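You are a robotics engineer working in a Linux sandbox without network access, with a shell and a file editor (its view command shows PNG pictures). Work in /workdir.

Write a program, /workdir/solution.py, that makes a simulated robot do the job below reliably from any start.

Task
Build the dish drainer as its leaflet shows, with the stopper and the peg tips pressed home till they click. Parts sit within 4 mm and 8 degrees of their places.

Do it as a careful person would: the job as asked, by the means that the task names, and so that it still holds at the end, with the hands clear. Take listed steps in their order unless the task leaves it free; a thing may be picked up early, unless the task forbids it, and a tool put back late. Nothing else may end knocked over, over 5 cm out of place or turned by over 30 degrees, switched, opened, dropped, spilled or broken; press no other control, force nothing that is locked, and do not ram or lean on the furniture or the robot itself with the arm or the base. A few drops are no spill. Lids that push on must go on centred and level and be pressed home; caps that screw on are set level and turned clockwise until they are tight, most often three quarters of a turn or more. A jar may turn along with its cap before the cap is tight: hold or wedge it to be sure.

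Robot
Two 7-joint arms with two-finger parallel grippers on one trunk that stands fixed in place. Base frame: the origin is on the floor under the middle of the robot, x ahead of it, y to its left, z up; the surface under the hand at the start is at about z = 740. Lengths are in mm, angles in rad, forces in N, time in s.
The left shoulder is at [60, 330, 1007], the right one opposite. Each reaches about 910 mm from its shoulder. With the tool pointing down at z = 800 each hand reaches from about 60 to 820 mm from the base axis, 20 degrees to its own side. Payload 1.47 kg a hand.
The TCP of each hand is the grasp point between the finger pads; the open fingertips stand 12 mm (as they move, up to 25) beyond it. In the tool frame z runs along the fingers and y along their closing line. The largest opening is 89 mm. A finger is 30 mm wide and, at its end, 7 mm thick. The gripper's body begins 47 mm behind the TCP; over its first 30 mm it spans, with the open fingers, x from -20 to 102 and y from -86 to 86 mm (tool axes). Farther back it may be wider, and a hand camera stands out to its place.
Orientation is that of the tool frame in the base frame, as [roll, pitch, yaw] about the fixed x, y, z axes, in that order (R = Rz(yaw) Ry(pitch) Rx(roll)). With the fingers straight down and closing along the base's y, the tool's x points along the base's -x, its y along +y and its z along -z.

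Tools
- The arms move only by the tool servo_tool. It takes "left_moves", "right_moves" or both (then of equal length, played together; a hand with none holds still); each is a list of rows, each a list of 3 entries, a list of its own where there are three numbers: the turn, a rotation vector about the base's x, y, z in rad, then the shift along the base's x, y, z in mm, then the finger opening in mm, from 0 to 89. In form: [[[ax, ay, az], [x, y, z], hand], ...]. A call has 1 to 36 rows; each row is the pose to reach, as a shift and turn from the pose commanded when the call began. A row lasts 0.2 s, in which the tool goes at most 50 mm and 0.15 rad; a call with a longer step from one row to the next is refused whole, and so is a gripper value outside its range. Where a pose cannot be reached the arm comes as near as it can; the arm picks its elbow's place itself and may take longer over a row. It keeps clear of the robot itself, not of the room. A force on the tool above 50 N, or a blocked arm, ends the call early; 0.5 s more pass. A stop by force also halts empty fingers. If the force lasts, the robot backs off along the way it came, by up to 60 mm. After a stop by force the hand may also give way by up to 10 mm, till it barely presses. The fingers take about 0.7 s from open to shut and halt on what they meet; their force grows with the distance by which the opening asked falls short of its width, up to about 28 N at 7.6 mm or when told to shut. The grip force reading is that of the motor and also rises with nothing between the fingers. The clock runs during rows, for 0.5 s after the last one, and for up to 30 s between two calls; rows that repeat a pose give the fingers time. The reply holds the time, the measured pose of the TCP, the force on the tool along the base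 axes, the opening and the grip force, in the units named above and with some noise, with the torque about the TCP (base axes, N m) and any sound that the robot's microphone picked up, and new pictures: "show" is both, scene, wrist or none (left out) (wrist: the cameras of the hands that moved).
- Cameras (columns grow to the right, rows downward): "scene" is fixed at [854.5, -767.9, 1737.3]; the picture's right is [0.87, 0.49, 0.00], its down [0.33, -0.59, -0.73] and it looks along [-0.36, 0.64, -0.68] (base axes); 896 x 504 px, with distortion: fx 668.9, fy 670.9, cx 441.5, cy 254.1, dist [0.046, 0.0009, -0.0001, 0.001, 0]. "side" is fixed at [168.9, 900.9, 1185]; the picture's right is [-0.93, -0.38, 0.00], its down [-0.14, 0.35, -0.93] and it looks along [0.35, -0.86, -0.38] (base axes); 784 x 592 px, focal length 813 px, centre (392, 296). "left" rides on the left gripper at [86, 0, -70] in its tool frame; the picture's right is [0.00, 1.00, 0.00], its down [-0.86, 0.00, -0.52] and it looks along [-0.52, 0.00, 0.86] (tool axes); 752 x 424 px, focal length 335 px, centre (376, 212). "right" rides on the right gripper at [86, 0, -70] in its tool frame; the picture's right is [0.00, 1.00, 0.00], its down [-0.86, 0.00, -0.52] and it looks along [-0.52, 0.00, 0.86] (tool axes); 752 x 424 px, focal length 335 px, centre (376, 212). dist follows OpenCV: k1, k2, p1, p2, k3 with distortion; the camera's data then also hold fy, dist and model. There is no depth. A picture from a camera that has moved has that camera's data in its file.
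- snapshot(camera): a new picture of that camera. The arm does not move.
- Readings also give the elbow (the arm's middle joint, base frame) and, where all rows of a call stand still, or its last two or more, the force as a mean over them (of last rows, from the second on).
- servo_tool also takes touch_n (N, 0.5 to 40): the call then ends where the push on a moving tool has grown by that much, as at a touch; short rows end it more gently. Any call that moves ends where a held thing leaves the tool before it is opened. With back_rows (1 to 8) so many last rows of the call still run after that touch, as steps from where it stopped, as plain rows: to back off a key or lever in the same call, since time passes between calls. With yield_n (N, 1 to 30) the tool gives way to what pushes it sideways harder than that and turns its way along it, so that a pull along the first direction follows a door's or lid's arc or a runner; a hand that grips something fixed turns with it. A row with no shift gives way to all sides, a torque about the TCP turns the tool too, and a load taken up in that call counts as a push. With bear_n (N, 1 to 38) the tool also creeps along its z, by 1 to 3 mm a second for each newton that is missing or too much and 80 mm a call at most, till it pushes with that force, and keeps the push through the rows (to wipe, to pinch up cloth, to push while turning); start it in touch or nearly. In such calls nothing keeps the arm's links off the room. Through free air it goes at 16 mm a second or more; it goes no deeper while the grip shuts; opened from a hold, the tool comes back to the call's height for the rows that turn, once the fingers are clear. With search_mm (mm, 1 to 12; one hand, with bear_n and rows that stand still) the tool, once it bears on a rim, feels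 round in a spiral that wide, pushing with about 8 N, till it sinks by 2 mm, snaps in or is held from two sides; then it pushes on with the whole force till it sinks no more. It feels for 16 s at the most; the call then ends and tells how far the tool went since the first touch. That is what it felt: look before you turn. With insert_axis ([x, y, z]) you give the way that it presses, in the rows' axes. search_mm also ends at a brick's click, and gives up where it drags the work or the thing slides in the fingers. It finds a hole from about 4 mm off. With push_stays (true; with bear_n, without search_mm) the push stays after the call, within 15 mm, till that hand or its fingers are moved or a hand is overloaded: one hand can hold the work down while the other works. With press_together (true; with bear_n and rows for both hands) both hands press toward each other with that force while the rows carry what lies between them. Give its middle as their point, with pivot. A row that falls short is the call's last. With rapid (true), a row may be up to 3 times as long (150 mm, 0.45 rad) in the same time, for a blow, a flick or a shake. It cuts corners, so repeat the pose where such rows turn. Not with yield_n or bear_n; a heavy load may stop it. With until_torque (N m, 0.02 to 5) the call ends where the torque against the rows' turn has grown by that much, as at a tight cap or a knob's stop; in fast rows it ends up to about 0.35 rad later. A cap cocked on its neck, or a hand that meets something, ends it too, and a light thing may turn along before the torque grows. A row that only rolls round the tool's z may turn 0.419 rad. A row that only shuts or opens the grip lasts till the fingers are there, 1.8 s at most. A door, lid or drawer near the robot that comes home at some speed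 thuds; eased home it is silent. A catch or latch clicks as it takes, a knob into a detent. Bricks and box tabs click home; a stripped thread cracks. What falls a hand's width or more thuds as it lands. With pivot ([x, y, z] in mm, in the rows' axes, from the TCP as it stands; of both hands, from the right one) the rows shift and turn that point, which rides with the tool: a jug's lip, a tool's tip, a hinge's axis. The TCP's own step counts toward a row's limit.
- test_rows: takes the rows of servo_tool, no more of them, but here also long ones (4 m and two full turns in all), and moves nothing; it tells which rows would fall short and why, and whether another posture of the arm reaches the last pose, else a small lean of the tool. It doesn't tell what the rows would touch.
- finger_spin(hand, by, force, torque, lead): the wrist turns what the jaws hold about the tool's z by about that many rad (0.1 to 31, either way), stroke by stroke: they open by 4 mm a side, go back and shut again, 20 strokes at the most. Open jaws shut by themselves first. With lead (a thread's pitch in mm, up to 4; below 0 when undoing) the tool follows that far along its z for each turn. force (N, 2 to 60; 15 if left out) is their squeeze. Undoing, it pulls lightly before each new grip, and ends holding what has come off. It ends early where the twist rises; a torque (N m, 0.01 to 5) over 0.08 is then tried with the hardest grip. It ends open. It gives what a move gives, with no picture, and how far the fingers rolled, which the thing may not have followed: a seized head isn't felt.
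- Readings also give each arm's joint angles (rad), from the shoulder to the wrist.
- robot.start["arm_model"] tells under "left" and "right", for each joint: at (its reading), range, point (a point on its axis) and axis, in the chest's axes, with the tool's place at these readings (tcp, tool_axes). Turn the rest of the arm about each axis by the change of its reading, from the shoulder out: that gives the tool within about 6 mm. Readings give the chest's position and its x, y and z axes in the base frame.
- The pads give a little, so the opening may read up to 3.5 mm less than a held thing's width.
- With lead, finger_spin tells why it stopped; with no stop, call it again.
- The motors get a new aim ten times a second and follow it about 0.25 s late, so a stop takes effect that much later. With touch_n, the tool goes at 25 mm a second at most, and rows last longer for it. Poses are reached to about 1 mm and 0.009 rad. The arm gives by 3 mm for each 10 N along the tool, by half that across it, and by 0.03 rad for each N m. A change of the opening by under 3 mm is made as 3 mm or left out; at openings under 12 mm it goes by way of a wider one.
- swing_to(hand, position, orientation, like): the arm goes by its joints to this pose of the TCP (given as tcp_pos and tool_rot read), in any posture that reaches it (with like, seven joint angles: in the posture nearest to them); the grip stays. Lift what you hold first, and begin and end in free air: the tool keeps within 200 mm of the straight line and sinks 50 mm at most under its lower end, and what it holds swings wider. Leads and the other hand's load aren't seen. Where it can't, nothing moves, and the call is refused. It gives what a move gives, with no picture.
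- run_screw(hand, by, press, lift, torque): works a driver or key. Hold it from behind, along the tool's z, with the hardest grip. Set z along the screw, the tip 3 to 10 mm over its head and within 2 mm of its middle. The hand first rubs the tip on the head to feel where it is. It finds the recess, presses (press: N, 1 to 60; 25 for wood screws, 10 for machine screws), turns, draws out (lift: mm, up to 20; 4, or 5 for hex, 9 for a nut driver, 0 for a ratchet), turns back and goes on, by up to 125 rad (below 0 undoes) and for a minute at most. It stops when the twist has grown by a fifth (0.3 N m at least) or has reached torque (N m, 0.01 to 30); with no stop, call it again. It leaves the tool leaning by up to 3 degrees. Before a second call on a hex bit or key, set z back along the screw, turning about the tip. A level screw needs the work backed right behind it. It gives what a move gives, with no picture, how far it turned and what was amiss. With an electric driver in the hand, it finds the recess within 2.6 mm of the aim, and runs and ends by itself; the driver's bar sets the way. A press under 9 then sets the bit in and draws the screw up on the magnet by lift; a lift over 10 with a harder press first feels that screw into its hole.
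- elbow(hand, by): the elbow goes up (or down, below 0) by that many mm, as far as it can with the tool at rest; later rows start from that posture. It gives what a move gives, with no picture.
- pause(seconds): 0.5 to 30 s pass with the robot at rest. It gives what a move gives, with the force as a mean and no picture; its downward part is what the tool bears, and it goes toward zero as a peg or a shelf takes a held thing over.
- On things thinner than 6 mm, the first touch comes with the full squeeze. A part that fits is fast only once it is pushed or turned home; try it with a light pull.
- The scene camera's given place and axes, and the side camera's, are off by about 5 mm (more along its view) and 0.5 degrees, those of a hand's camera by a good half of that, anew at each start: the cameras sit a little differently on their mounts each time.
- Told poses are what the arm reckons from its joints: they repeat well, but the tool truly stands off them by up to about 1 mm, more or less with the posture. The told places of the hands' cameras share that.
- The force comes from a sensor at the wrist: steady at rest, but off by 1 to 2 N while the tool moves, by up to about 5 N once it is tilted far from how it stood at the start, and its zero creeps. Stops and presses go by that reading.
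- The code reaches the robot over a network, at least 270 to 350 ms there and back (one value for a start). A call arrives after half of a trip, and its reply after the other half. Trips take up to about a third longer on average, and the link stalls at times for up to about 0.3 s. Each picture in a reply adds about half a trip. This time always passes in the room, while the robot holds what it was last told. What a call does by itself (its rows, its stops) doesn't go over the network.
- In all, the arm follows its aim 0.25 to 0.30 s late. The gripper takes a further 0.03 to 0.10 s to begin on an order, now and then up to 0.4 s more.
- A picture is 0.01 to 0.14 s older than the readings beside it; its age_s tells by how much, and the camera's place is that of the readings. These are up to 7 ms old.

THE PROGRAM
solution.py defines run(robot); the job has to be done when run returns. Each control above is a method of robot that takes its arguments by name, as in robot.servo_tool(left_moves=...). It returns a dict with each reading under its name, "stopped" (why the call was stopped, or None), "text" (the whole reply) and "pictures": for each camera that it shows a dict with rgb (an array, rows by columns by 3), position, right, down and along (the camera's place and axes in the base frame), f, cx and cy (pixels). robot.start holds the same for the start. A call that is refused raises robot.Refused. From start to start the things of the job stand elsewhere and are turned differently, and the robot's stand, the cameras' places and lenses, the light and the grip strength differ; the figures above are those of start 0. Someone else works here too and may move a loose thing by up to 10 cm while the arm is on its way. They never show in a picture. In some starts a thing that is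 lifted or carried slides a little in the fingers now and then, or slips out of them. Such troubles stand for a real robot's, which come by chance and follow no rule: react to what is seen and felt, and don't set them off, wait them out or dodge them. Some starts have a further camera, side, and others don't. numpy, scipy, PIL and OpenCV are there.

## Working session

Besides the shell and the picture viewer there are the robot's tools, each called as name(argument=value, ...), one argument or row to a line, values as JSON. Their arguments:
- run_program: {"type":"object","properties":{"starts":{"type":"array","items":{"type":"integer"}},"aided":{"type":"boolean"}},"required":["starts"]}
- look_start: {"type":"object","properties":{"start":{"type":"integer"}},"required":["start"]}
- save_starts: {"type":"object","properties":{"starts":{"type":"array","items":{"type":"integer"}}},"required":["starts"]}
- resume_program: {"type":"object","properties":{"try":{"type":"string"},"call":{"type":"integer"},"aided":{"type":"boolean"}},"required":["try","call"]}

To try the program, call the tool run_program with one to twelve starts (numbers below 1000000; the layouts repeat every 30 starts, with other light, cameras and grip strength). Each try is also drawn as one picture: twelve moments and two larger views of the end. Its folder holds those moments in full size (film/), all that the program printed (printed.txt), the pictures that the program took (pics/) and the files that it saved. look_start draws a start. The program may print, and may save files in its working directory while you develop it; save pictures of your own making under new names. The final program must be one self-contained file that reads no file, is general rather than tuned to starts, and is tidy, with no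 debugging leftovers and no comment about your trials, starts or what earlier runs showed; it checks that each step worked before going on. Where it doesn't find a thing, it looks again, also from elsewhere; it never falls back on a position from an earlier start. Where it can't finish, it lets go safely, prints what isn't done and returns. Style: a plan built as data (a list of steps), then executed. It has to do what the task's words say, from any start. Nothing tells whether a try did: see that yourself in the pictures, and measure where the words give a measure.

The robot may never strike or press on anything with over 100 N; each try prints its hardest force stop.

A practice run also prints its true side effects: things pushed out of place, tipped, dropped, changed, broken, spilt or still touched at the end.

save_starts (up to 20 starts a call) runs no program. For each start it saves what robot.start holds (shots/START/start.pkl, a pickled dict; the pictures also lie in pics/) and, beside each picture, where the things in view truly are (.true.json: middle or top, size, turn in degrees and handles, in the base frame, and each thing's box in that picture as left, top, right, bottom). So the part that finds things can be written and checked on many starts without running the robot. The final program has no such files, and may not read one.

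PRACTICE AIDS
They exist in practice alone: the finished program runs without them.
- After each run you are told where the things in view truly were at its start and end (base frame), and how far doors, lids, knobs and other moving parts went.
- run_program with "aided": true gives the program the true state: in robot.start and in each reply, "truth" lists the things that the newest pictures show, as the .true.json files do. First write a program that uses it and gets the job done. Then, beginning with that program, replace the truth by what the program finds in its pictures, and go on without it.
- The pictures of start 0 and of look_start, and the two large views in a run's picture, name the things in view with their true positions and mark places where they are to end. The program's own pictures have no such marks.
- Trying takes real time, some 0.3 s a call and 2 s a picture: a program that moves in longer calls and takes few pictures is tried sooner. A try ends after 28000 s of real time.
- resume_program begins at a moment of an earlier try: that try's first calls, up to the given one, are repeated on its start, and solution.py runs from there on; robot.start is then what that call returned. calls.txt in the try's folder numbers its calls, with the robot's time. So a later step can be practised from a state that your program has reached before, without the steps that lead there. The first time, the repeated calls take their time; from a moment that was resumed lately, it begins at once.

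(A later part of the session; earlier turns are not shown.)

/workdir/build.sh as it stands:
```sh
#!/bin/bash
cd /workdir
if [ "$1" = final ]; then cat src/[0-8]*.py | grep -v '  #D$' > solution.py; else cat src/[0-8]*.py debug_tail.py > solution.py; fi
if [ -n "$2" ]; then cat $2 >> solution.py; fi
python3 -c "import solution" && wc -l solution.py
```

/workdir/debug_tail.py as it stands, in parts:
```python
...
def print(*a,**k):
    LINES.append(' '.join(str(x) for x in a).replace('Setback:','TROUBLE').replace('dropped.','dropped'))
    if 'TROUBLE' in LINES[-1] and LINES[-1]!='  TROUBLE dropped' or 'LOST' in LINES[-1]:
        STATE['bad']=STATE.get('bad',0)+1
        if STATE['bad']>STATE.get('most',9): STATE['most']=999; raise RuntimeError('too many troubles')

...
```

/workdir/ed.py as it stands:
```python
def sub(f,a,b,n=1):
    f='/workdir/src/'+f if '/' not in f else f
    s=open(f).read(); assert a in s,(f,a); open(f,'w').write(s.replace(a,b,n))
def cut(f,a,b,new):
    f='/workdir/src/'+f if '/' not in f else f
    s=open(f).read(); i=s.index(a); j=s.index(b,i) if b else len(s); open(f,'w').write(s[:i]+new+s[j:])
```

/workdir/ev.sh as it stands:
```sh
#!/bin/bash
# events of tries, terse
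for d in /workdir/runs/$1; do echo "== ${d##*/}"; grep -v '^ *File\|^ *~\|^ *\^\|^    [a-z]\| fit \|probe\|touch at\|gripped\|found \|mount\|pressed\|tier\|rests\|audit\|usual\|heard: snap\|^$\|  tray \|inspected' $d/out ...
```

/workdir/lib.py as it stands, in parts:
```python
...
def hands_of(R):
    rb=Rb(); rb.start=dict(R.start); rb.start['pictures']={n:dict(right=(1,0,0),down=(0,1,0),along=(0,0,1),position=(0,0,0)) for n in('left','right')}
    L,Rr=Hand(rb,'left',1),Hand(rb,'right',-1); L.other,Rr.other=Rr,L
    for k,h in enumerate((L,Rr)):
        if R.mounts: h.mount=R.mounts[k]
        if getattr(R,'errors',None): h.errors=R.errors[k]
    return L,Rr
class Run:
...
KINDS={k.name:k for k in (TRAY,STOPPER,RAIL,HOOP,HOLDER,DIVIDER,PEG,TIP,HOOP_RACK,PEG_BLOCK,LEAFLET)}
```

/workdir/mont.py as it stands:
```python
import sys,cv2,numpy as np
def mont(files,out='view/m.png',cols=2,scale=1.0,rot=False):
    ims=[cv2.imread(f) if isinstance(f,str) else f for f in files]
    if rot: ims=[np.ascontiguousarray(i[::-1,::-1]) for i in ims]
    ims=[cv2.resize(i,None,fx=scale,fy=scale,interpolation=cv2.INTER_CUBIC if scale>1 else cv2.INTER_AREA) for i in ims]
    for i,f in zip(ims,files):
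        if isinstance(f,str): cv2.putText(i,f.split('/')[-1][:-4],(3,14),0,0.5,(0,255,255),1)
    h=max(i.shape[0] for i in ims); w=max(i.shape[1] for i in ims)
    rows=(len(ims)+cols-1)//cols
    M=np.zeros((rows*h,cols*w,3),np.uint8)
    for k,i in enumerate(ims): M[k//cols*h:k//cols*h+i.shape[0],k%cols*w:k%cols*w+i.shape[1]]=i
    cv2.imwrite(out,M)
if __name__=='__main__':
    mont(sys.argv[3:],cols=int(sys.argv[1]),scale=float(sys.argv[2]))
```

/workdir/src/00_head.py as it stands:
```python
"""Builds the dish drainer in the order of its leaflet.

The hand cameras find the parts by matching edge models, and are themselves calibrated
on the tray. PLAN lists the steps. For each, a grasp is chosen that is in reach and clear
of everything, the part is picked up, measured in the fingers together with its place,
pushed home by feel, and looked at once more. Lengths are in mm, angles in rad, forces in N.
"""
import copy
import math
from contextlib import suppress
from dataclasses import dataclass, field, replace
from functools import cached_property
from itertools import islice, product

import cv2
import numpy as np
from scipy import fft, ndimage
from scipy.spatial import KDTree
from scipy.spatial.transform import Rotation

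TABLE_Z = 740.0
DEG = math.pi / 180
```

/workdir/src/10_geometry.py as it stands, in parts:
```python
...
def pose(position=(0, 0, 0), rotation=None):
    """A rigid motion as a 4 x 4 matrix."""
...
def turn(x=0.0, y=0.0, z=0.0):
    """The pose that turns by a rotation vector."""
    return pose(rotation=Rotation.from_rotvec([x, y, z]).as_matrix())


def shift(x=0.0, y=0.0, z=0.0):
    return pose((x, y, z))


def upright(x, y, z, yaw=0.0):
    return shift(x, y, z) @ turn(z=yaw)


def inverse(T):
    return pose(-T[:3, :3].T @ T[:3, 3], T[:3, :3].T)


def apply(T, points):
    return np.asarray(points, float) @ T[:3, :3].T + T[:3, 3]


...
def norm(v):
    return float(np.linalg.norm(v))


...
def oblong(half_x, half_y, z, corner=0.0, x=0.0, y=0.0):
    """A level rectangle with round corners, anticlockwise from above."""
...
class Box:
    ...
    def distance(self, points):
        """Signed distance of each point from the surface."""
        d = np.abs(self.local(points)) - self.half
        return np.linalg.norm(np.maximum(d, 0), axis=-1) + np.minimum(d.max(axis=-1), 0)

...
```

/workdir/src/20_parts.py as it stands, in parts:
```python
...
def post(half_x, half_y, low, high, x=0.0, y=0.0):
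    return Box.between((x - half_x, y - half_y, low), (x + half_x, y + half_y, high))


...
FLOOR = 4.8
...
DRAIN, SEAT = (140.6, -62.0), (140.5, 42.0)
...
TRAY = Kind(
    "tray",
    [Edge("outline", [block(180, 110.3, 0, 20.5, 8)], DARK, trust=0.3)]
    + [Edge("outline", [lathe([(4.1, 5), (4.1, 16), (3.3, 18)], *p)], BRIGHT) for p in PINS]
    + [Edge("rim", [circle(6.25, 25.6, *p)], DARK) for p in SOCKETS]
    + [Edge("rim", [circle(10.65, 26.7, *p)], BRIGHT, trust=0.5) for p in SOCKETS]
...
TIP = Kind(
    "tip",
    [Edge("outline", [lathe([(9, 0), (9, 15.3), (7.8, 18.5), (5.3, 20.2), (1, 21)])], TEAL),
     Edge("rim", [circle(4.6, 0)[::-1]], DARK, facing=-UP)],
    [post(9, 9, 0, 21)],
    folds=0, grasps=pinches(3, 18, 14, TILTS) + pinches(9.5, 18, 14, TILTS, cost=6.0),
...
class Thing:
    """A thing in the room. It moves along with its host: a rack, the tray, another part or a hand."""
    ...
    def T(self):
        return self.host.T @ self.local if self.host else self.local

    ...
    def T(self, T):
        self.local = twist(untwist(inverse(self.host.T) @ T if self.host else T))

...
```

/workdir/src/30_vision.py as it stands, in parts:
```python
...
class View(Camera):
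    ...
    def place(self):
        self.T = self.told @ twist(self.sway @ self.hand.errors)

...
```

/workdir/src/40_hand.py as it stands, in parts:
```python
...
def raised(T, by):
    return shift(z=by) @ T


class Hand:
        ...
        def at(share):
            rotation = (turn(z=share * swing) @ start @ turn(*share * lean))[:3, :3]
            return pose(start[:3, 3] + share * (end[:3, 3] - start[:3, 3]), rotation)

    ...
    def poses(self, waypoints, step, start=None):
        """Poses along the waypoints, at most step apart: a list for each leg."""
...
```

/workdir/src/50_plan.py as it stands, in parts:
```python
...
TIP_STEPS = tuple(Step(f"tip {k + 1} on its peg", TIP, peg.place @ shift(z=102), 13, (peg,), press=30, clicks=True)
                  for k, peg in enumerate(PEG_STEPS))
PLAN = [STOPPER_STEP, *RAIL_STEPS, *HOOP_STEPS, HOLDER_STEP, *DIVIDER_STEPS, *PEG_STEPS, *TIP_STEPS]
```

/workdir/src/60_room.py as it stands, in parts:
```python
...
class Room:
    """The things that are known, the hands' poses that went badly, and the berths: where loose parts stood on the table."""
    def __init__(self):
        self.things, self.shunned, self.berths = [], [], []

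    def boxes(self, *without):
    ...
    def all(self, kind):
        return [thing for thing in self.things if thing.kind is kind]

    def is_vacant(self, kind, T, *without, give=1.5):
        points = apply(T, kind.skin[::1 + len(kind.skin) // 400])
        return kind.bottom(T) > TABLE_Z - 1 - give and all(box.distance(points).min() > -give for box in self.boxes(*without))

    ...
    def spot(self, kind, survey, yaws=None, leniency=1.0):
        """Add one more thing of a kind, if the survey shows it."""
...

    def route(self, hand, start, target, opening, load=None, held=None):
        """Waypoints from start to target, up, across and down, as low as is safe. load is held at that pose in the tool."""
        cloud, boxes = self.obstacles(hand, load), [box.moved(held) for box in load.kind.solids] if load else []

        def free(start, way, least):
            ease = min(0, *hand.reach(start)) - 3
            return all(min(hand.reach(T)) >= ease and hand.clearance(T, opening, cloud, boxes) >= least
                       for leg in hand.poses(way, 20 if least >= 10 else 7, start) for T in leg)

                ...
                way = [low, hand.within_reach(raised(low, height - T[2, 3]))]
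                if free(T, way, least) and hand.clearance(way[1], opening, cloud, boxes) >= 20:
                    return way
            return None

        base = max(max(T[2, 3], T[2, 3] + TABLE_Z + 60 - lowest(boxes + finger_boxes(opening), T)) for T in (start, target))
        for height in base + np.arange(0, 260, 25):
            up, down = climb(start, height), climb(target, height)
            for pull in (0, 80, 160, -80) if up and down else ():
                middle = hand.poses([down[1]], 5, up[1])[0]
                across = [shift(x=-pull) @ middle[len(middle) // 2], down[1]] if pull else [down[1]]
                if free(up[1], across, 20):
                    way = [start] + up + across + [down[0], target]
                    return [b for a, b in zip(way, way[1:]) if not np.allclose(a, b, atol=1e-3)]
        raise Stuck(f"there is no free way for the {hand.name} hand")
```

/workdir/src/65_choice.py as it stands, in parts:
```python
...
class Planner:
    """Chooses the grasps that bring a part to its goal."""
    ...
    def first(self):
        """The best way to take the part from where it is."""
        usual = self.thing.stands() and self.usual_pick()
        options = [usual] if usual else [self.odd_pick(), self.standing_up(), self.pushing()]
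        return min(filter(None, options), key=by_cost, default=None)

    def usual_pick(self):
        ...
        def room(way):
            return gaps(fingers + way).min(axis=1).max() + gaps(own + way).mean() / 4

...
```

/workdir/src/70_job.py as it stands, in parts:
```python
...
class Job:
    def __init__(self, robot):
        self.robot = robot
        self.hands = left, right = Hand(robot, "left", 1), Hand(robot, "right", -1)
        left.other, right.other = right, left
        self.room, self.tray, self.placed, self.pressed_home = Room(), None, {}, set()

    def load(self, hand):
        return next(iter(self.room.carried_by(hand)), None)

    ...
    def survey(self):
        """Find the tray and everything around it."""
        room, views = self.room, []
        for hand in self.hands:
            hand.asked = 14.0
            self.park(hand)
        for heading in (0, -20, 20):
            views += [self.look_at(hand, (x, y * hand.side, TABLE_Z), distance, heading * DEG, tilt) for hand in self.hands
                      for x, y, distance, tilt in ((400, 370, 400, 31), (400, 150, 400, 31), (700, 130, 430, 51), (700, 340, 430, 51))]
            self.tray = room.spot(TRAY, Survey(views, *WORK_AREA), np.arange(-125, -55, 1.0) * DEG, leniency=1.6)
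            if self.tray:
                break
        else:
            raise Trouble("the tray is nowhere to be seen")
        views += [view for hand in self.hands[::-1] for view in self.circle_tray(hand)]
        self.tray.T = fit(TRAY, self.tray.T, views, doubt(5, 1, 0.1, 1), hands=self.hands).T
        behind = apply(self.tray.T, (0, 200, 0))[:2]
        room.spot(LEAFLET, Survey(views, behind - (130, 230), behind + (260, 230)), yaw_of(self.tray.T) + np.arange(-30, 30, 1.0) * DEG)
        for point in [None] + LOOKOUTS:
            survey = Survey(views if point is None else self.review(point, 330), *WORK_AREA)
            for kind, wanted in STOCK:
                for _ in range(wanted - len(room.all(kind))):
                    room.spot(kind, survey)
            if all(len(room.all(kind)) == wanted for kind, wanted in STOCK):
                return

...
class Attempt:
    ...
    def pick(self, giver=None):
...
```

```bash
cd /workdir && ./ev.sh '03[89]*' 70 1300; ./ev.sh '04*' 70 1500
```

```text
== 038_start35
stopper|ra1| TROUBLE the fingers met something.| FOUND rail [456.8 324. 750.1 82.4 11.8] None|ra1|ra2| pick left ODD [ 0. 0.1 29.4 0. 180. ] 5.2 82 | af|ho1|ho2|ho3|ho4|ho5|ho6|cutlery holder|di1|di2|pe1|pe2|pe3|ti1|ti2|ti3|The dish drainer is built.|cpu 129.4 calls 599|

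== 038_start37
stopper|ra1|ra2|ho1|ho2|ho3|ho4|ho5| af|ho6|cutlery holder| #313  the held thing left the tool| TROUBLE the holder does not come free.| FOUND holder [ 485.7 -123.4 791.8 168.8 0. ] None|cutlery holder|di1|di2| #446 TEST left hand  the arm would meet the other arm| af|pe1|pe2|pe3|ti1| TROUBLE the tip is not where it was.| FOUND tip [ 284.8 -149.8 751.8 119.2 0. ] None|ti1|ti2|ti3|The dish drainer is built.|cpu 148.6 calls 708|

== 038_start50
stopper| TROUBLE the stopper is not where it was.| FOUND stopper [ 379.6 -218.9 754. -0.1 0. ] None|stopper| af|ra1|ra2|ho1|ho2|ho3|ho4|ho5|ho6|cutlery holder|di1| TROUBLE the divider is not seen at its place.| FOUND divider [662.5 -74.1 804.3 90.4 1.4] None|di1|di2|pe1|pe2|pe3|ti1|ti2|ti3|The dish drainer is built.|cpu 158.7 calls 669|

== 038_start51
stopper| af|ra1| TROUBLE the rail is not where it was.| FOUND rail [318.1 213.8 750. 71.2 0. ] None|ra1|ra2|ho1| af|ho2|ho3|ho4| af|ho5|ho6|cutlery holder| af| af|di1| af|di2|pe1|pe2|pe3|ti1|ti2|ti3|The dish drainer is built.|cpu 192.3 calls 678|

== 038_start57
stopper|ra1|ra2|ho1|ho2|ho3|ho4|ho5|ho6|cutlery holder| TROUBLE the holder is not where it was.| FOUND holder [ 530.4 -282.6 789.5 11.1 0. ] None|cutlery holder|di1|di2|pe1|pe2|pe3|ti1|ti2|ti3|The dish drainer is built.|cpu 119.5 calls 592|

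== 038_start58
stopper|ra1|ra2|ho1|ho2|ho3|ho4|ho5|ho6|cutlery holder|di1|di2|pe1|pe2|pe3|ti1|ti2|ti3|The dish drainer is built.|cpu 60.8 calls 524|

== 039_start30
stopper|ra1|ra2|ho1|ho2|ho3|ho4|ho5|ho6|cutlery holder| af| af| af|di1| #413 TEST left hand  the arm would meet the other arm| #414 TEST left hand  the arm would meet the other arm| af|di2|pe1|pe2|pe3|ti1|ti2|ti3|The dish drainer is built.|cpu 149.3 calls 614|

== 039_start31
stopper| af| #108  it sank and bears again, or is held from two sides| searched -5.4 [-1.7 0.2 1.6] [-0.3 -0.5]|ra1| af|ra2|ho1|ho2|ho3|ho4|ho5|ho6|cutlery holder|di1|di2|pe1|pe2|pe3|ti1|ti2|ti3|The dish drainer is built.|cpu 86.2 calls 568|

== 039_start32
stopper| af|ra1|ra2|ho1|ho2|ho3| af|ho4| af|ho5| af|ho6| af|cutlery holder|di1|di2| af|pe1|pe2|pe3|ti1|ti2|ti3|The dish drainer is built.|cpu 120.9 calls 596|

== 039_start33
stopper| TROUBLE the stopper is not where it was.| FOUND stopper [ 391.7 -194.5 753.7 0. 0. ] None|stopper| af| searched -2.5 [ 3.5 -8.8 10.9] [ 1.8 -10.2]|ra1| af| af| af| TROUBLE the rail does not go home.| FOUND rail [ 300.4 -114.4 750.7 -96.4 0. ] None|ra1|ra2|ho1|ho2|ho3|ho4|ho5|ho6|cutlery holder| af|di1|di2|pe1|pe2|pe3|ti1|ti2|ti3|The dish drainer is built.|cpu 162.2 calls 900|

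== 039_start55
stopper|ra1|ra2|ho1|ho2|ho3|ho4|ho5|ho6| af| af| af|cutlery holder|di1| af|di2|pe1|pe2|pe3|ti1|ti2|ti3|The dish drainer is built.|cpu 110.4 calls 581|

== 039_start59
stopper|ra1|ra2|ho1|ho2|ho3| af|ho4|ho5|ho6|cutlery holder|di1|di2|pe1|pe2|pe3| af| af|ti1|ti2|ti3|The dish drainer is built.|cpu 98.6 calls 567|

== 040_start34
stopper|ra1| af|ra2| af|ho1|ho2|ho3|ho4| af|ho5| af|ho6|cutlery holder|di1| af|di2|pe1|pe2|pe3|ti1|ti2|ti3| #565  the held thing left the tool| TROUBLE the right hand was stopped| FOUND tip [ 729.8 -198.3 748.8 -87. 90. ] None|ti3| pick right RELAY [ 516.5 -213.7 740.3 -156.4 0. ] [-18.2 3. 29.2 170.| FOUND tip [ 517.1 -213.6 750.8 -0.1 0. ] None|ti3|The dish drainer is built.|cpu 154.5 calls 755|

== 040_start36
stopper|ra1| #114  the held thing left the tool| TROUBLE the left hand was stopped| FOUND rail [622.5 187.5 755.2 89.4 0. ] None|ra1|ra2|ho1|ho2|ho3|ho4|ho5| af|ho6|cutlery holder| af|di1|di2|pe1|pe2|pe3|ti1|ti2|ti3|The dish drainer is built.|cpu 145.2 calls 625|

== 040_start38
stopper|ra1| af|ra2| af|ho1|ho2|ho3|ho4|ho5|ho6|cutlery holder| af|di1| af|di2| af|pe1|pe2|pe3|ti1|ti2|ti3| TROUBLE the tip is not where it was.| FOUND tip [ 448.8 -218.8 751.1 15.1 0. ] None|ti3| TROUBLE the tip is not where it was.| FOUND tip [ 448.6 -218.8 750.7 -150.4 0. ] None|ti3| TROUBLE the tip is not where it was.| FOUND tip [ 448.6 -218.7 751. -87.4 0. ] None|ti3| TROUBLE the tip is not where it was.| FOUND tip [ 448.7 -218.7 750.8 0. 0. ] None|ti3| TROUBLE the tip is not where it was.| FOUND tip [ 448.6 -218.7 751. 119.6 0. ] None|ti3| TROUBLE the tip is not where it was.| FOUND tip [ 448.6 -218.9 750.6 119.5 0. ] None|ti3| TROUBLE the tip is not where it was.| FOUND tip [ 448.7 -218.9 751.1 14.5 0. ] None|ti3| TROUBLE the tip is not where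 it was.| FOUND tip [ 448.6 -218.9 751.3 14.6 0. ] None|ti3| TROUBLE the tip is not where it was.| FOUND tip [ 448.8 -218.9 751. -150.4 0. ] None|ti3| TROUBLE the tip is not where it was.|cpu 214.4 calls 1230|

== 040_start39
stopper|ra1|ra2|ho1|ho2| af|ho3|ho4|ho5| af|ho6|cutlery holder| af|di1|di2|pe1|pe2|pe3|ti1|ti2|ti3| TROUBLE the tip is not where it was.| FOUND tip [ 402.2 -225.6 752. 0.2 0. ] None|ti3| TROUBLE the tip is not where it was.| FOUND tip [ 402.3 -225.5 752.2 15.3 0. ] None|ti3| TROUBLE the tip is not where it was.| FOUND tip [ 402.4 -225.7 752.1 -0. 0. ] None|ti3| TROUBLE the tip is not where it was.| FOUND tip [ 402.4 -225.8 751.6 -0.1 0. ] None|ti3| TROUBLE the tip is not where it was.| FOUND tip [ 402.5 -225.6 752.2 -150.9 0. ] None|ti3| TROUBLE the tip is not where it was.| FOUND tip [ 402.2 -225.7 751.5 0. 0. ] None|ti3| TROUBLE the tip is not where it was.| FOUND tip [ 402.3 -225.6 751.9 118.3 0. ] None|ti3| TROUBLE the tip is not where it was.| FOUND tip [ 402.4 -225.5 752.4 -88.1 0. ] None|ti3| TROUBLE the tip is not where it was.| FOUND tip [ 402.1 -225.9 751.5 17.1 0. ] None|ti3| TROUBLE the tip is not where it was.|cpu 187.3 calls 1172|

== 040_start40
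stopper| #88  the held thing left the tool| TROUBLE the right hand was stopped| FOUND stopper [471.7 -86. 756.1 -89.7 114.8] None|stopper| pick right RELAY [ 398. -374.4 763.1 163.2 150. ] [-18.2 2.6 -9. 171.| #169  the held thing left the tool| FOUND stopper [ 339.5 -461.8 750.2 88.5 113.8] None|stopper| pick right RELAY [ 398. -374.4 744.1 156.5 30. ] [ -20.6 -5.1 16. -16| FOUND stopper [ 399.2 -375. 751.9 179.5 0. ] None|stopper|ra1| TROUBLE the rail is not where it was.| FOUND rail [377.6 339.1 748.9 78.7 0. ] None|ra1| af|ra2| af|ho1| af|ho2| af|ho3| af|ho4| af|ho5|ho6|cutlery holder| af| af|di1|di2| af|pe1|pe2|pe3|ti1|ti2|ti3|The dish drainer is built.|cpu 272.8 calls 1053|

== 040_start41
stopper| af|ra1| TROUBLE the rail is not where it was.| FOUND rail [315.2 340.3 754.1 88.9 10.2] None|ra1| af|ra2| pick right ODD [-50. 0. 29. 0. 180.] 8.7 89 | TROUBLE the rail is not where it was.| FOUND rail [315.2 340.5 754.3 88.8 11.1] None|ra2| pick left ODD [ 50. 0. 29. -0. 180.] 8.8 89 | af|ho1|ho2|ho3|ho4|ho5|ho6| af|cutlery holder| af|di1|di2|pe1|pe2|pe3|ti1|ti2| af|ti3| FOUND divider [563.1 -26.6 804.4 90.3 0.2] tray| FOUND divider [526.7 -27. 804.5 90.1 0.1] tray| FOUND tip [502. 41.1 862.7 -89.7 0.8] tray|di1| af| af| af| af| TROUBLE the divider does not go home.| FOUND divider [527.7 35.1 806.9 90.3 0.5] None|di1| af| af| af| af| TROUBLE the divider does not go home.| FOUND divider [528. 35.1 807.1 91. 2.4] None|di1| TROUBLE the divider is not where it was.| FOUND divider [527.6 34.4 800.3 -88.9 0. ] None|di1| af| af| af| af| TROUBLE the divider does not go home.| FOUND divider [515.9 34.6 798.9 -89. 10.7] None|di1| TROUBLE the fingers met something.| FOUND divider [562.2 -34.9 808. 89.7 9. ] None|di1| pick left ODD [ 22.7 0. 114.9 180. 135. ] 8.7 -90 pass| TROUBLE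 the fingers did not close| FOUND divider [562.1 -34. 807.9 90.1 9.4] None|di1| pick right ODD [ 14. 0. 111.5 -0. 180. ] 9.4 90 pass| TROUBLE the fingers met something.| FOUND divider [562.2 -33.9 808.3 90. 9.2] None|di1| pick right ODD [ 8.4 0. 115.7 0. 150. ] 10.4 90 pass| odd [-0. 0.5 -0.2 1.8 -6.4 0.9] 0.56 18| af| af| af| af| TROUBLE the divider does not go home.|cpu 2208.5 calls 2271|

== 041_start39
stopper| af| #101  the held thing left the tool| TROUBLE the right hand was stopped| FOUND stopper [ 407.3 -126.4 758.1 89.7 90. ] None|stopper| pick right RELAY [ 394.2 -414.1 747.5 165.3 45. ] [ -20.9 -0.1 9.6 -1| FOUND stopper [ 385.6 -412.2 753.9 122.3 47.6] None|stopper| pick right RELAY [ 394.2 -414.1 742.1 132.5 15. ] [ -20.5 -13. 29. -1| FOUND stopper [ 393.9 -414.3 752.9 -150.5 0. ] None|stopper|ra1| #369  the held thing left the tool| TROUBLE the rail does not come free.| FOUND rail [267.7 8.9 750.1 -84.9 0. ] None|ra1|ra2|ho1|ho2|ho3|ho4|ho5| af|ho6|cutlery holder| af|di1| af|di2|pe1|pe2|pe3| af|ti1|ti2| TROUBLE the tip is not where it was.| FOUND tip [300.5 -87.7 750.4 -57.2 0. ] None|ti2|ti3| #960  the held thing left the tool| #960 heard: thud| TROUBLE the right hand was stopped| FOUND tip [ 412.8 -132.4 753.9 34.5 90. ] None|ti3| pick right PUSH [ -3. -19. 0.] [-20.1 23.3 -12.7 89.8 90. ] 46.4 79 p| FOUND tip [ 411.6 -145.7 755.1 34.4 90. ] None|ti3| TROUBLE there is no tip that can be taken.| FOUND tip [ 411.6 -145.7 755. 35.8 90. ] None|ti3| TROUBLE there is no tip that can be taken.| FOUND tip [ 411.6 -145.7 754.8 36. 90. ] None|ti3| TROUBLE there is no tip that can be taken.| FOUND tip [ 411.7 -145.6 755.5 -145.4 90. ] None|ti3| pick right PUSH [ 3. 19. 0.] [-29.2 -27.3 34.2 96.8 90. ] 74.2 -10 pa| FOUND tip [ 411.5 -145.6 754.8 34.9 90. ] None|ti3|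 TROUBLE there is no tip that can be taken.| FOUND tip [ 411.5 -145.9 754.2 35.8 90. ] None|ti3| TROUBLE there

== 041_start41
stopper|ra1|ra2| #146 TEST right hand  the arm would meet the robot's body| #147 TEST right hand  the arm would meet the robot's body| #148 TEST right hand  the arm would meet the robot's body| af|ho1|ho2|ho3|ho4|ho5|ho6|cutlery holder|di1| #360 TEST left hand  the arm would meet the other arm| af|di2| #394 TEST left hand  the arm would meet the other arm| af|pe1|pe2|pe3|ti1|ti2|ti3|The dish drainer is built.|cpu 87.7 calls 579|

== 041_start42
stopper|ra1|ra2|ho1|ho2|ho3|ho4|ho5| af|ho6|cutlery holder| af|di1| af|di2|pe1|pe2|pe3|ti1|ti2|ti3|The dish drainer is built.|cpu 99.8 calls 567|

== 041_start43
stopper| af|ra1| af| af| af|ra2| af|ho1|ho2|ho3|ho4|ho5|ho6|cutlery holder| af|di1|di2|pe1|pe2|pe3|ti1| #689  the held thing left the tool| TROUBLE the left hand was stopped| #691 heard: thud, thud| TROUBLE the tip is nowhere to be seen.|ti1| TROUBLE the tip is not where it was.| FOUND tip [ 303.2 -297.5 749.2 45.1 68.2] None|ti1|ti2| pick left RELAY [259.1 -9. 740.4 124.2 0. ] [-14. 0.9 29.4 176.3 150.| TROUBLE the tip is nowhere to be seen.|ti2| TROUBLE there is no tip that can be taken.| TROUBLE the tip is nowhere to be seen.|ti3| TROUBLE there is no tip that can be taken.| TROUBLE the tip is nowhere to be seen.|ti2| TROUBLE there is no tip that can be taken.| TROUBLE the tip is nowhere to be seen.|cpu 646.2 calls 1890|

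== 041_start44
stopper| af|ra1|ra2| af|ho1|ho2|ho3|ho4|ho5|ho6|cutlery holder| af|di1|di2|pe1|pe2|pe3|ti1|ti2|ti3|The dish drainer is built.|cpu 109.0 calls 593|

== 041_start45
stopper|ra1| TROUBLE the fingers met something.| FOUND rail [399.9 147.4 749.8 95.2 2.4] None|ra1|ra2|ho1|ho2|ho3|ho4|ho5|ho6|cutlery holder|di1| af|di2| #436  the held thing left the tool| TROUBLE the divider does not come free.| FOUND divider [ 638.8 -373.7 799.2 90.2 1.8] peg block|di2| af|pe1|pe2|pe3|ti1|ti2|ti3|The dish drainer is built.|cpu 126.2 calls 682|
```

```bash
cd /workdir && cat > e.py <<'EOF'
from ed import *
sub('00_head.py','import islice, product','import islice, permutations, product')
f='60_room.py'
sub(f,'''        self.things, self.shunned, self.berths = [], [], []
''','''        self.tray, self.things, self.shunned, self.berths = None, [], [], []
''')
sub(f,'''    def route(self''','''    def skirting(self, start, end):
        """The points of a way that keeps off the tray as long as it can: a small part that fell in there would be hard to get at."""
        start, end = apply(inverse(self.tray.T), [start, end])
        ways = [[start, *corners, (end[0], y, end[2]), end] for y in (-145, 145) for n in range(3)
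                for corners in permutations(oblong(215, 145, end[2]), n)]

        def cost(way):
            over = (np.abs(np.linspace(way[:-1], way[1:], 40)[..., :2]) < (200, 130)).all(axis=-1).mean(axis=0)
            return np.linalg.norm(np.diff(way, axis=0), axis=1) @ (1 + 8 * over)

        return apply(self.tray.T, min([[start, end]] + ways, key=cost))

    def crossings(self, hand, start, end, load):
        """Yields level ways from one pose to another, the best first."""
        line = hand.poses([end], 5, start)[0]
        if load and load.kind.small:
            points = self.skirting(start[:3, 3], end[:3, 3])
            run = np.cumsum(np.linalg.norm(np.diff(points, axis=0), axis=1))
            yield [pose(point, line[int(far / (run[-1] + 1) * len(line))][:3, :3]) for point, far in zip(points[1:-1], run)] + [end]
        yield [end]
        for pull in (80, 160, -80):
            yield [shift(x=-pull) @ line[len(line) // 2], end]

    def route(self''')
sub(f,'''            for pull in (0, 80, 160, -80) if up and down else ():
                middle = hand.poses([down[1]], 5, up[1])[0]
                across = [shift(x=-pull) @ middle[len(middle) // 2], down[1]] if pull else [down[1]]
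''','''            for across in self.crossings(hand, up[1], down[1], load) if up and down else ():
''')
f='70_job.py'
sub(f,'''        self.room, self.tray, self.placed, self.pressed_home = Room(), None, {}, set()
''','''        self.room, self.placed, self.pressed_home = Room(), {}, set()

    @property
    def tray(self):
        return self.room.tray
''')
sub(f,'self.tray = room.spot(TRAY','room.tray = room.spot(TRAY')
EOF
python3 e.py && ./build.sh && cat > t39.py <<'EOF'
from lib import *
# routes for tips, offline
for d in sorted(sum((glob.glob('runs/'+a) for a in sys.argv[1:]),[])):
    R=Run(d); hands=hands_of(R); room=Room(); room.things=[Thing(KINDS[n],t) for n,t in R.things if n in('tray','leaflet','hoop rack','peg block','tip')]
    room.tray=tray=room.things[0]
    for h in hands: h.T=h.aim=h.home; h.elbow=h.shoulder+(0,0,280)
    for s in PLAN[:-3]: room.things.append(Thing(s.kind,tray.T@s.place))
    for step,tip in zip(TIP_STEPS,sorted(room.all(TIP),key=lambda t:t.T[0,3])):
        goal=tray.T@step.place; h=Planner(room,hands,tip,goal,step.entry).first(); hand=h.hand
        start=raised(tip.T@h.pick@h.grasp.tool,34); end=raised(goal@h.place@h.grasp.tool,38); t=time.time()
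        way=room.route(hand,start,end,18,tip,inverse(h.grasp.tool))
        print(d[5:],hand.name,*[apply(inverse(tray.T),T[:3,3]).round() for T in [start]+way],round(time.time()-t,1)); tip.T=goal
EOF
python3 t39.py '041*' '039*'
```

```text
2241 solution.py
039_start30 right [441. -92.  64.] [441. -92. 176.] [215. 145. 175.] [ 74. 145. 175.] [ 74.  74. 175.] 0.1
039_start30 right [269. -92.  62.] [269. -92. 173.] [ 74.   0. 173.] 0.1
039_start30 right [241. -53.  62.] [241. -53. 173.] [ 215. -145.  173.] [  74. -145.  173.] [ 74. -72. 173.] 0.1
039_start31 left [ 412. -216.   63.] [ 412. -216.  174.] [ 75.  70. 175.] 0.1
039_start31 right [ 260. -181.   63.] [ 260. -181.  175.] [  75. -145.  175.] [ 75.   2. 175.] 0.1
039_start31 right [ 257. -137.   61.] [ 257. -137.  172.] [  75. -145.  173.] [ 75. -72. 173.] 0.1
039_start32 right [ 131. -185.   65.] [ 131. -185.  175.] [ 215. -145.  175.] [215. 145. 175.] [ 74. 145. 175.] [ 74.  74. 175.] 0.1
039_start32 right [ 379. -155.   65.] [ 379. -155.  176.] [ 74.   2. 175.] 0.1
039_start32 right [345. 159.  63.] [345. 158. 173.] [ 215. -145.  173.] [  74. -145.  173.] [ 74. -72. 173.] 0.1
039_start33 right [ -48. -181.   62.] [ -48. -181.  173.] [ 215. -145.  173.] [215. 145. 173.] [ 74. 145. 173.] [ 74.  72. 173.] 0.1
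039_start33 right [ 449. -125.   65.] [ 449. -125.  176.] [ 74.   2. 175.] 0.1
039_start33 right [249. -76.  62.] [249. -76. 173.] [ 215. -145.  173.] [  74. -145.  173.] [ 74. -72. 173.] 0.1
039_start55 right [ 157. -225.   66.] [ 157. -226.  176.] [ 75.  68. 176.] 0.1
039_start55 left [ -50. -139.   64.] [ -49. -139.  175.] [  75. -145.  175.] [ 75.  -2. 175.] 0.1
039_start55 right [202. 233.  65.] [202. 233. 175.] [ 215. -145.  175.] [  78. -145.  175.] [ 78. -83. 175.] 0.1
039_start59 left [ -86. -223.   64.] [ -86. -223.  175.] [ 77.  72. 175.] 0.2
039_start59 right [ 223. -166.   62.] [ 223. -166.  173.] [  74. -145.  173.] [ 74.   0. 173.] 0.1
039_start59 left [ 27. 148.  64.] [ 27. 148. 175.] [  51. -124.  175.] [ 74. -74. 175.] 0.2
041_start39 right [ 223. -156.   65.] [ 223. -155.  176.] [215. 145. 175.] [ 74. 145. 175.] [ 74.  74. 175.] 0.1
041_start39 right [ 125. -156.   62.] [ 125. -156.  173.] [  74. -145.  173.] [ 74.   0. 173.] 0.1
041_start39 right [ 240. -101.   62.] [ 240. -100.  173.] [ 215. -145.  173.] [  74. -145.  173.] [ 74. -72. 173.] 0.1
041_start41 left [ 262. -182.   62.] [ 262. -182.  172.] [ 74.  72. 173.] 0.1
041_start41 left [ -56. -167.   64.] [ -56. -167.  175.] [  74. -145.  175.] [ 74.   2. 175.] 0.1
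041_start41 right [405.  39.  62.] [404.  38. 173.] [ 215. -145.  173.] [  74. -145.  173.] [ 74. -72. 173.] 0.1
041_start42 right [ 163. -238.   64.] [ 163. -238.  175.] [ 75.  70. 175.] 0.1
041_start42 right [  70. -222.   62.] [  71. -223.  173.] [  75. -145.  173.] [ 75.  -0. 173.] 0.1
041_start42 right [ 379. -207.   64.] [ 379. -207.  175.] [  75. -145.  175.] [ 75. -70. 175.] 0.1
041_start43 left [ 288. -219.   62.] [ 288. -219.  174.] [215. 145. 173.] [ 74. 145. 173.] [ 74.  72. 173.] 0.1
041_start43 left [ 333. -194.   62.] [ 333. -193.  174.] [  74. -145.  173.] [ 74.   0. 173.] 0.1
041_start43 right [174. 144.  62.] [174. 145. 173.] [215. 145. 173.] [ 215. -145.  173.] [  74. -145.  173.] [ 74. -72. 173.] 0.1
041_start44 left [ 292. -211.   61.] [ 292. -211.  173.] [ 75.  72. 173.] 0.1
041_start44 right [208. 172.  60.] [208. 172. 172.] [ 75.   0. 173.] 0.1
041_start44 right [151. 207.  63.] [152. 208. 175.] [215. 145. 175.] [ 215. -145.  175.] [  75. -145.  175.] [ 75. -70. 175.] 0.1
041_start45 right [ -54. -190.   62.] [ -53. -190.  173.] [ 75.  72. 173.] 0.1
041_start45 right [ 317. -151.   61.] [ 317. -151.  172.] [  75. -145.  173.] [ 75.   0. 173.] 0.1
041_start45 right [ 234. -127.   62.] [ 234. -126.  173.] [  75. -145.  173.] [ 75. -72. 173.] 0.1
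```

```bash
cd /workdir && cat > e.py <<'EOF'
from ed import *
f='60_room.py'
cut(f,'    def skirting','    def route','''    def skirtings(self, start, end):
        """Ways between two points, first those that keep off the tray, where a small part that fell would be hard to get at."""
        start, end = apply(inverse(self.tray.T), [start, end])
        hazards = (post(180, 110, 0, 2 * end[2]), 8), (post(28, 54, 0, 2 * end[2], *SEAT), 24)
        ways = [[start, *corners, (end[0], side * (110 + wide), end[2]), end] for wide, side, n in product((35, 15), (1, -1), range(3))
                for corners in permutations(oblong(215, 110 + wide, end[2]), n)]

        def cost(way):
            points = np.linspace(way[:-1], way[1:], 40)
            risk = sum(weight * np.clip(1 - box.distance(points) / 30, 0, 1).mean(axis=0) for box, weight in hazards)
            return np.linalg.norm(np.diff(way, axis=0), axis=1) @ (1 + risk)

        return [apply(self.tray.T, way) for way in sorted([[start, end]] + ways, key=cost)]

    def crossings(self, hand, start, end, load):
        """Yields level ways from one pose to another, the best first."""
        line = hand.poses([end], 5, start)[0]
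        for points in self.skirtings(start[:3, 3], end[:3, 3])[:12] if load and load.kind.small else ():
            run = np.cumsum(np.linalg.norm(np.diff(points, axis=0), axis=1))
            yield [pose(point, line[int(far / (run[-1] + 1) * len(line))][:3, :3]) for point, far in zip(points[1:-1], run)] + [end]
        yield [end]
        for pull in (80, 160, -80):
            yield [shift(x=-pull) @ line[len(line) // 2], end]

''')
EOF
python3 e.py && ./build.sh && python3 t39.py '041*' '039*'
```

```text
2242 solution.py
039_start30 right [441. -92.  64.] [441. -92. 176.] [215. 145. 175.] [ 74. 145. 175.] [ 74.  74. 175.] 0.1
039_start30 right [269. -92.  62.] [269. -92. 173.] [ 215. -145.  173.] [  74. -145.  173.] [ 74.   0. 173.] 0.1
039_start30 right [241. -53.  62.] [241. -53. 173.] [ 215. -145.  173.] [  74. -145.  173.] [ 74. -72. 173.] 0.1
039_start31 left [ 412. -216.   63.] [ 412. -216.  174.] [215. 125. 175.] [ 75. 125. 175.] [ 75.  70. 175.] 0.2
039_start31 right [ 260. -181.   63.] [ 260. -181.  175.] [  75. -145.  175.] [ 75.   2. 175.] 0.1
039_start31 right [ 257. -137.   61.] [ 257. -137.  172.] [  75. -145.  173.] [ 75. -72. 173.] 0.1
039_start32 right [ 131. -185.   65.] [ 131. -185.  175.] [ 215. -145.  175.] [215. 145. 175.] [ 74. 145. 175.] [ 74.  74. 175.] 0.1
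039_start32 right [ 379. -155.   65.] [ 379. -155.  176.] [  74. -145.  175.] [ 74.   2. 175.] 0.1
039_start32 right [345. 159.  63.] [345. 158. 173.] [ 215. -145.  173.] [  74. -145.  173.] [ 74. -72. 173.] 0.1
039_start33 right [ -48. -181.   62.] [ -48. -181.  173.] [ 215. -145.  173.] [215. 145. 173.] [ 74. 145. 173.] [ 74.  72. 173.] 0.1
039_start33 right [ 449. -125.   65.] [ 449. -125.  176.] [ 215. -145.  175.] [  74. -145.  175.] [ 74.   2. 175.] 0.1
039_start33 right [249. -76.  62.] [249. -76. 173.] [ 215. -145.  173.] [  74. -145.  173.] [ 74. -72. 173.] 0.1
039_start55 right [ 157. -225.   66.] [ 157. -226.  176.] [ 215. -125.  176.] [215. 125. 176.] [ 75. 125. 176.] [ 75.  68. 176.] 0.2
039_start55 left [ -50. -139.   64.] [ -49. -139.  175.] [  75. -145.  175.] [ 75.  -2. 175.] 0.1
039_start55 right [202. 233.  65.] [202. 233. 175.] [215. 145. 175.] [ 215. -145.  175.] [  78. -145.  175.] [ 78. -83. 175.] 0.1
039_start59 left [ -86. -223.   64.] [ -86. -223.  175.] [  77. -145.  175.] [ 77.  72. 175.] 0.3
039_start59 right [ 223. -166.   62.] [ 223. -166.  173.] [  74. -145.  173.] [ 74.   0. 173.] 0.1
039_start59 left [ 27. 148.  64.] [ 27. 148. 175.] [-215.  145.  175.] [-215. -145.  175.] [  74. -145.  175.] [ 74. -74. 175.] 0.2
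041_start39 right [ 223. -156.   65.] [ 223. -155.  176.] [215. 145. 175.] [ 74. 145. 175.] [ 74.  74. 175.] 0.1
041_start39 right [ 125. -156.   62.] [ 125. -156.  173.] [  74. -145.  173.] [ 74.   0. 173.] 0.1
041_start39 right [ 240. -101.   62.] [ 240. -100.  173.] [ 215. -145.  173.] [  74. -145.  173.] [ 74. -72. 173.] 0.1
041_start41 left [ 262. -182.   62.] [ 262. -182.  172.] [  74. -145.  173.] [ 74.  72. 173.] 0.3
041_start41 left [ -56. -167.   64.] [ -56. -167.  175.] [  74. -145.  175.] [ 74.   2. 175.] 0.1
041_start41 right [405.  39.  62.] [404.  38. 173.] [ 215. -145.  173.] [  74. -145.  173.] [ 74. -72. 173.] 0.1
041_start42 right [ 163. -238.   64.] [ 163. -238.  175.] [ 215. -125.  175.] [215. 125. 175.] [ 75. 125. 175.] [ 75.  70. 175.] 0.2
041_start42 right [  70. -222.   62.] [  71. -223.  173.] [  75. -145.  173.] [ 75.  -0. 173.] 0.1
041_start42 right [ 379. -207.   64.] [ 379. -207.  175.] [  75. -145.  175.] [ 75. -70. 175.] 0.1
041_start43 left [ 288. -219.   62.] [ 288. -219.  174.] [215. 145. 173.] [ 74. 145. 173.] [ 74.  72. 173.] 0.1
041_start43 left [ 333. -194.   62.] [ 333. -193.  174.] [  74. -145.  173.] [ 74.   0. 173.] 0.1
041_start43 right [174. 144.  62.] [174. 145. 173.] [215. 145. 173.] [ 215. -145.  173.] [  74. -145.  173.] [ 74. -72. 173.] 0.1
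041_start44 left [ 292. -211.   61.] [ 292. -211.  173.] [  75. -145.  173.] [ 75.  72. 173.] 0.3
041_start44 right [208. 172.  60.] [208. 172. 172.] [215. 145. 173.] [ 215. -145.  173.] [  75. -145.  173.] [ 75.   0. 173.] 0.2
041_start44 right [151. 207.  63.] [152. 208. 175.] [215. 145. 175.] [ 215. -145.  175.] [  75. -145.  175.] [ 75. -70. 175.] 0.2
041_start45 right [ -54. -190.   62.] [ -53. -190.  173.] [ 215. -125.  173.] [215. 125. 173.] [ 75. 125. 173.] [ 75.  72. 173.] 0.3
041_start45 right [ 317. -151.   61.] [ 317. -151.  172.] [  75. -145.  173.] [ 75.   0. 173.] 0.1
041_start45 right [ 234. -127.   62.] [ 234. -126.  173.] [ 215. -145.  173.] [  75. -145.  173.] [ 75. -72. 173.] 0.1
```

```bash
cd /workdir && cat > t40.py <<'EOF'
from lib import *
R=Run('041*39'); hands=hands_of(R); room=Room(); room.things=[Thing(KINDS[n],t) for n,t in R.things if n in('tray','leaflet','hoop rack','peg block')]
room.tray=tray=room.things[0]; room.berths=[t[:3,3] for n,t in R.things if n in("rail","holder","tip","stopper")]
for s in PLAN[:-1]: room.things.append(Thing(s.kind,tray.T@s.place))
step=TIP_STEPS[-1]
xs=range(50,170,12)
print('     ',*['%5d'%x for x in xs])
for y in (-135,-122,-94,-82,-70,-58,-46,-34,-22):
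    row=[]
    for x in xs:
        c=''
        for yaw in (None,0,45,90,135):
            z=FLOOR if y>-110 else 0
            T=tray.T@(shift(x,y,z) if yaw is None else upright(x,y,z+9,yaw*DEG)@turn(y=math.pi/2)@inverse(TIP.middle))
            if not room.is_vacant(TIP,T,give=2.5): c+='#'; continue
            th=Thing(TIP,T); p=Planner(room,hands,th,tray.T@step.place,step.entry)
            c+='o' if (yaw is None and p.usual_pick()) or p.odd_picks else '.'
        row.append(c)
    print('%5d'%y,*row,flush=True)
EOF
time python3 t40.py
```

```text
         50    62    74    86    98   110   122   134   146   158
 -135 o.ooo o.ooo o.ooo o.ooo o.ooo o.ooo o.ooo o.ooo o.ooo o.ooo
 -122 o..o. o..o. o..o. o..o. o..o. o..o. o..o. o..o. o..o. o..o.
Still running in the background as job /tmp/bash_jobs.1000/611e8de7f674 (pid 29662).
```

```bash
cd /workdir && kill -- -$(cat /tmp/bash_jobs.1000/611e8de7f674/pid); ./build.sh
```

```text
2242 solution.py
```

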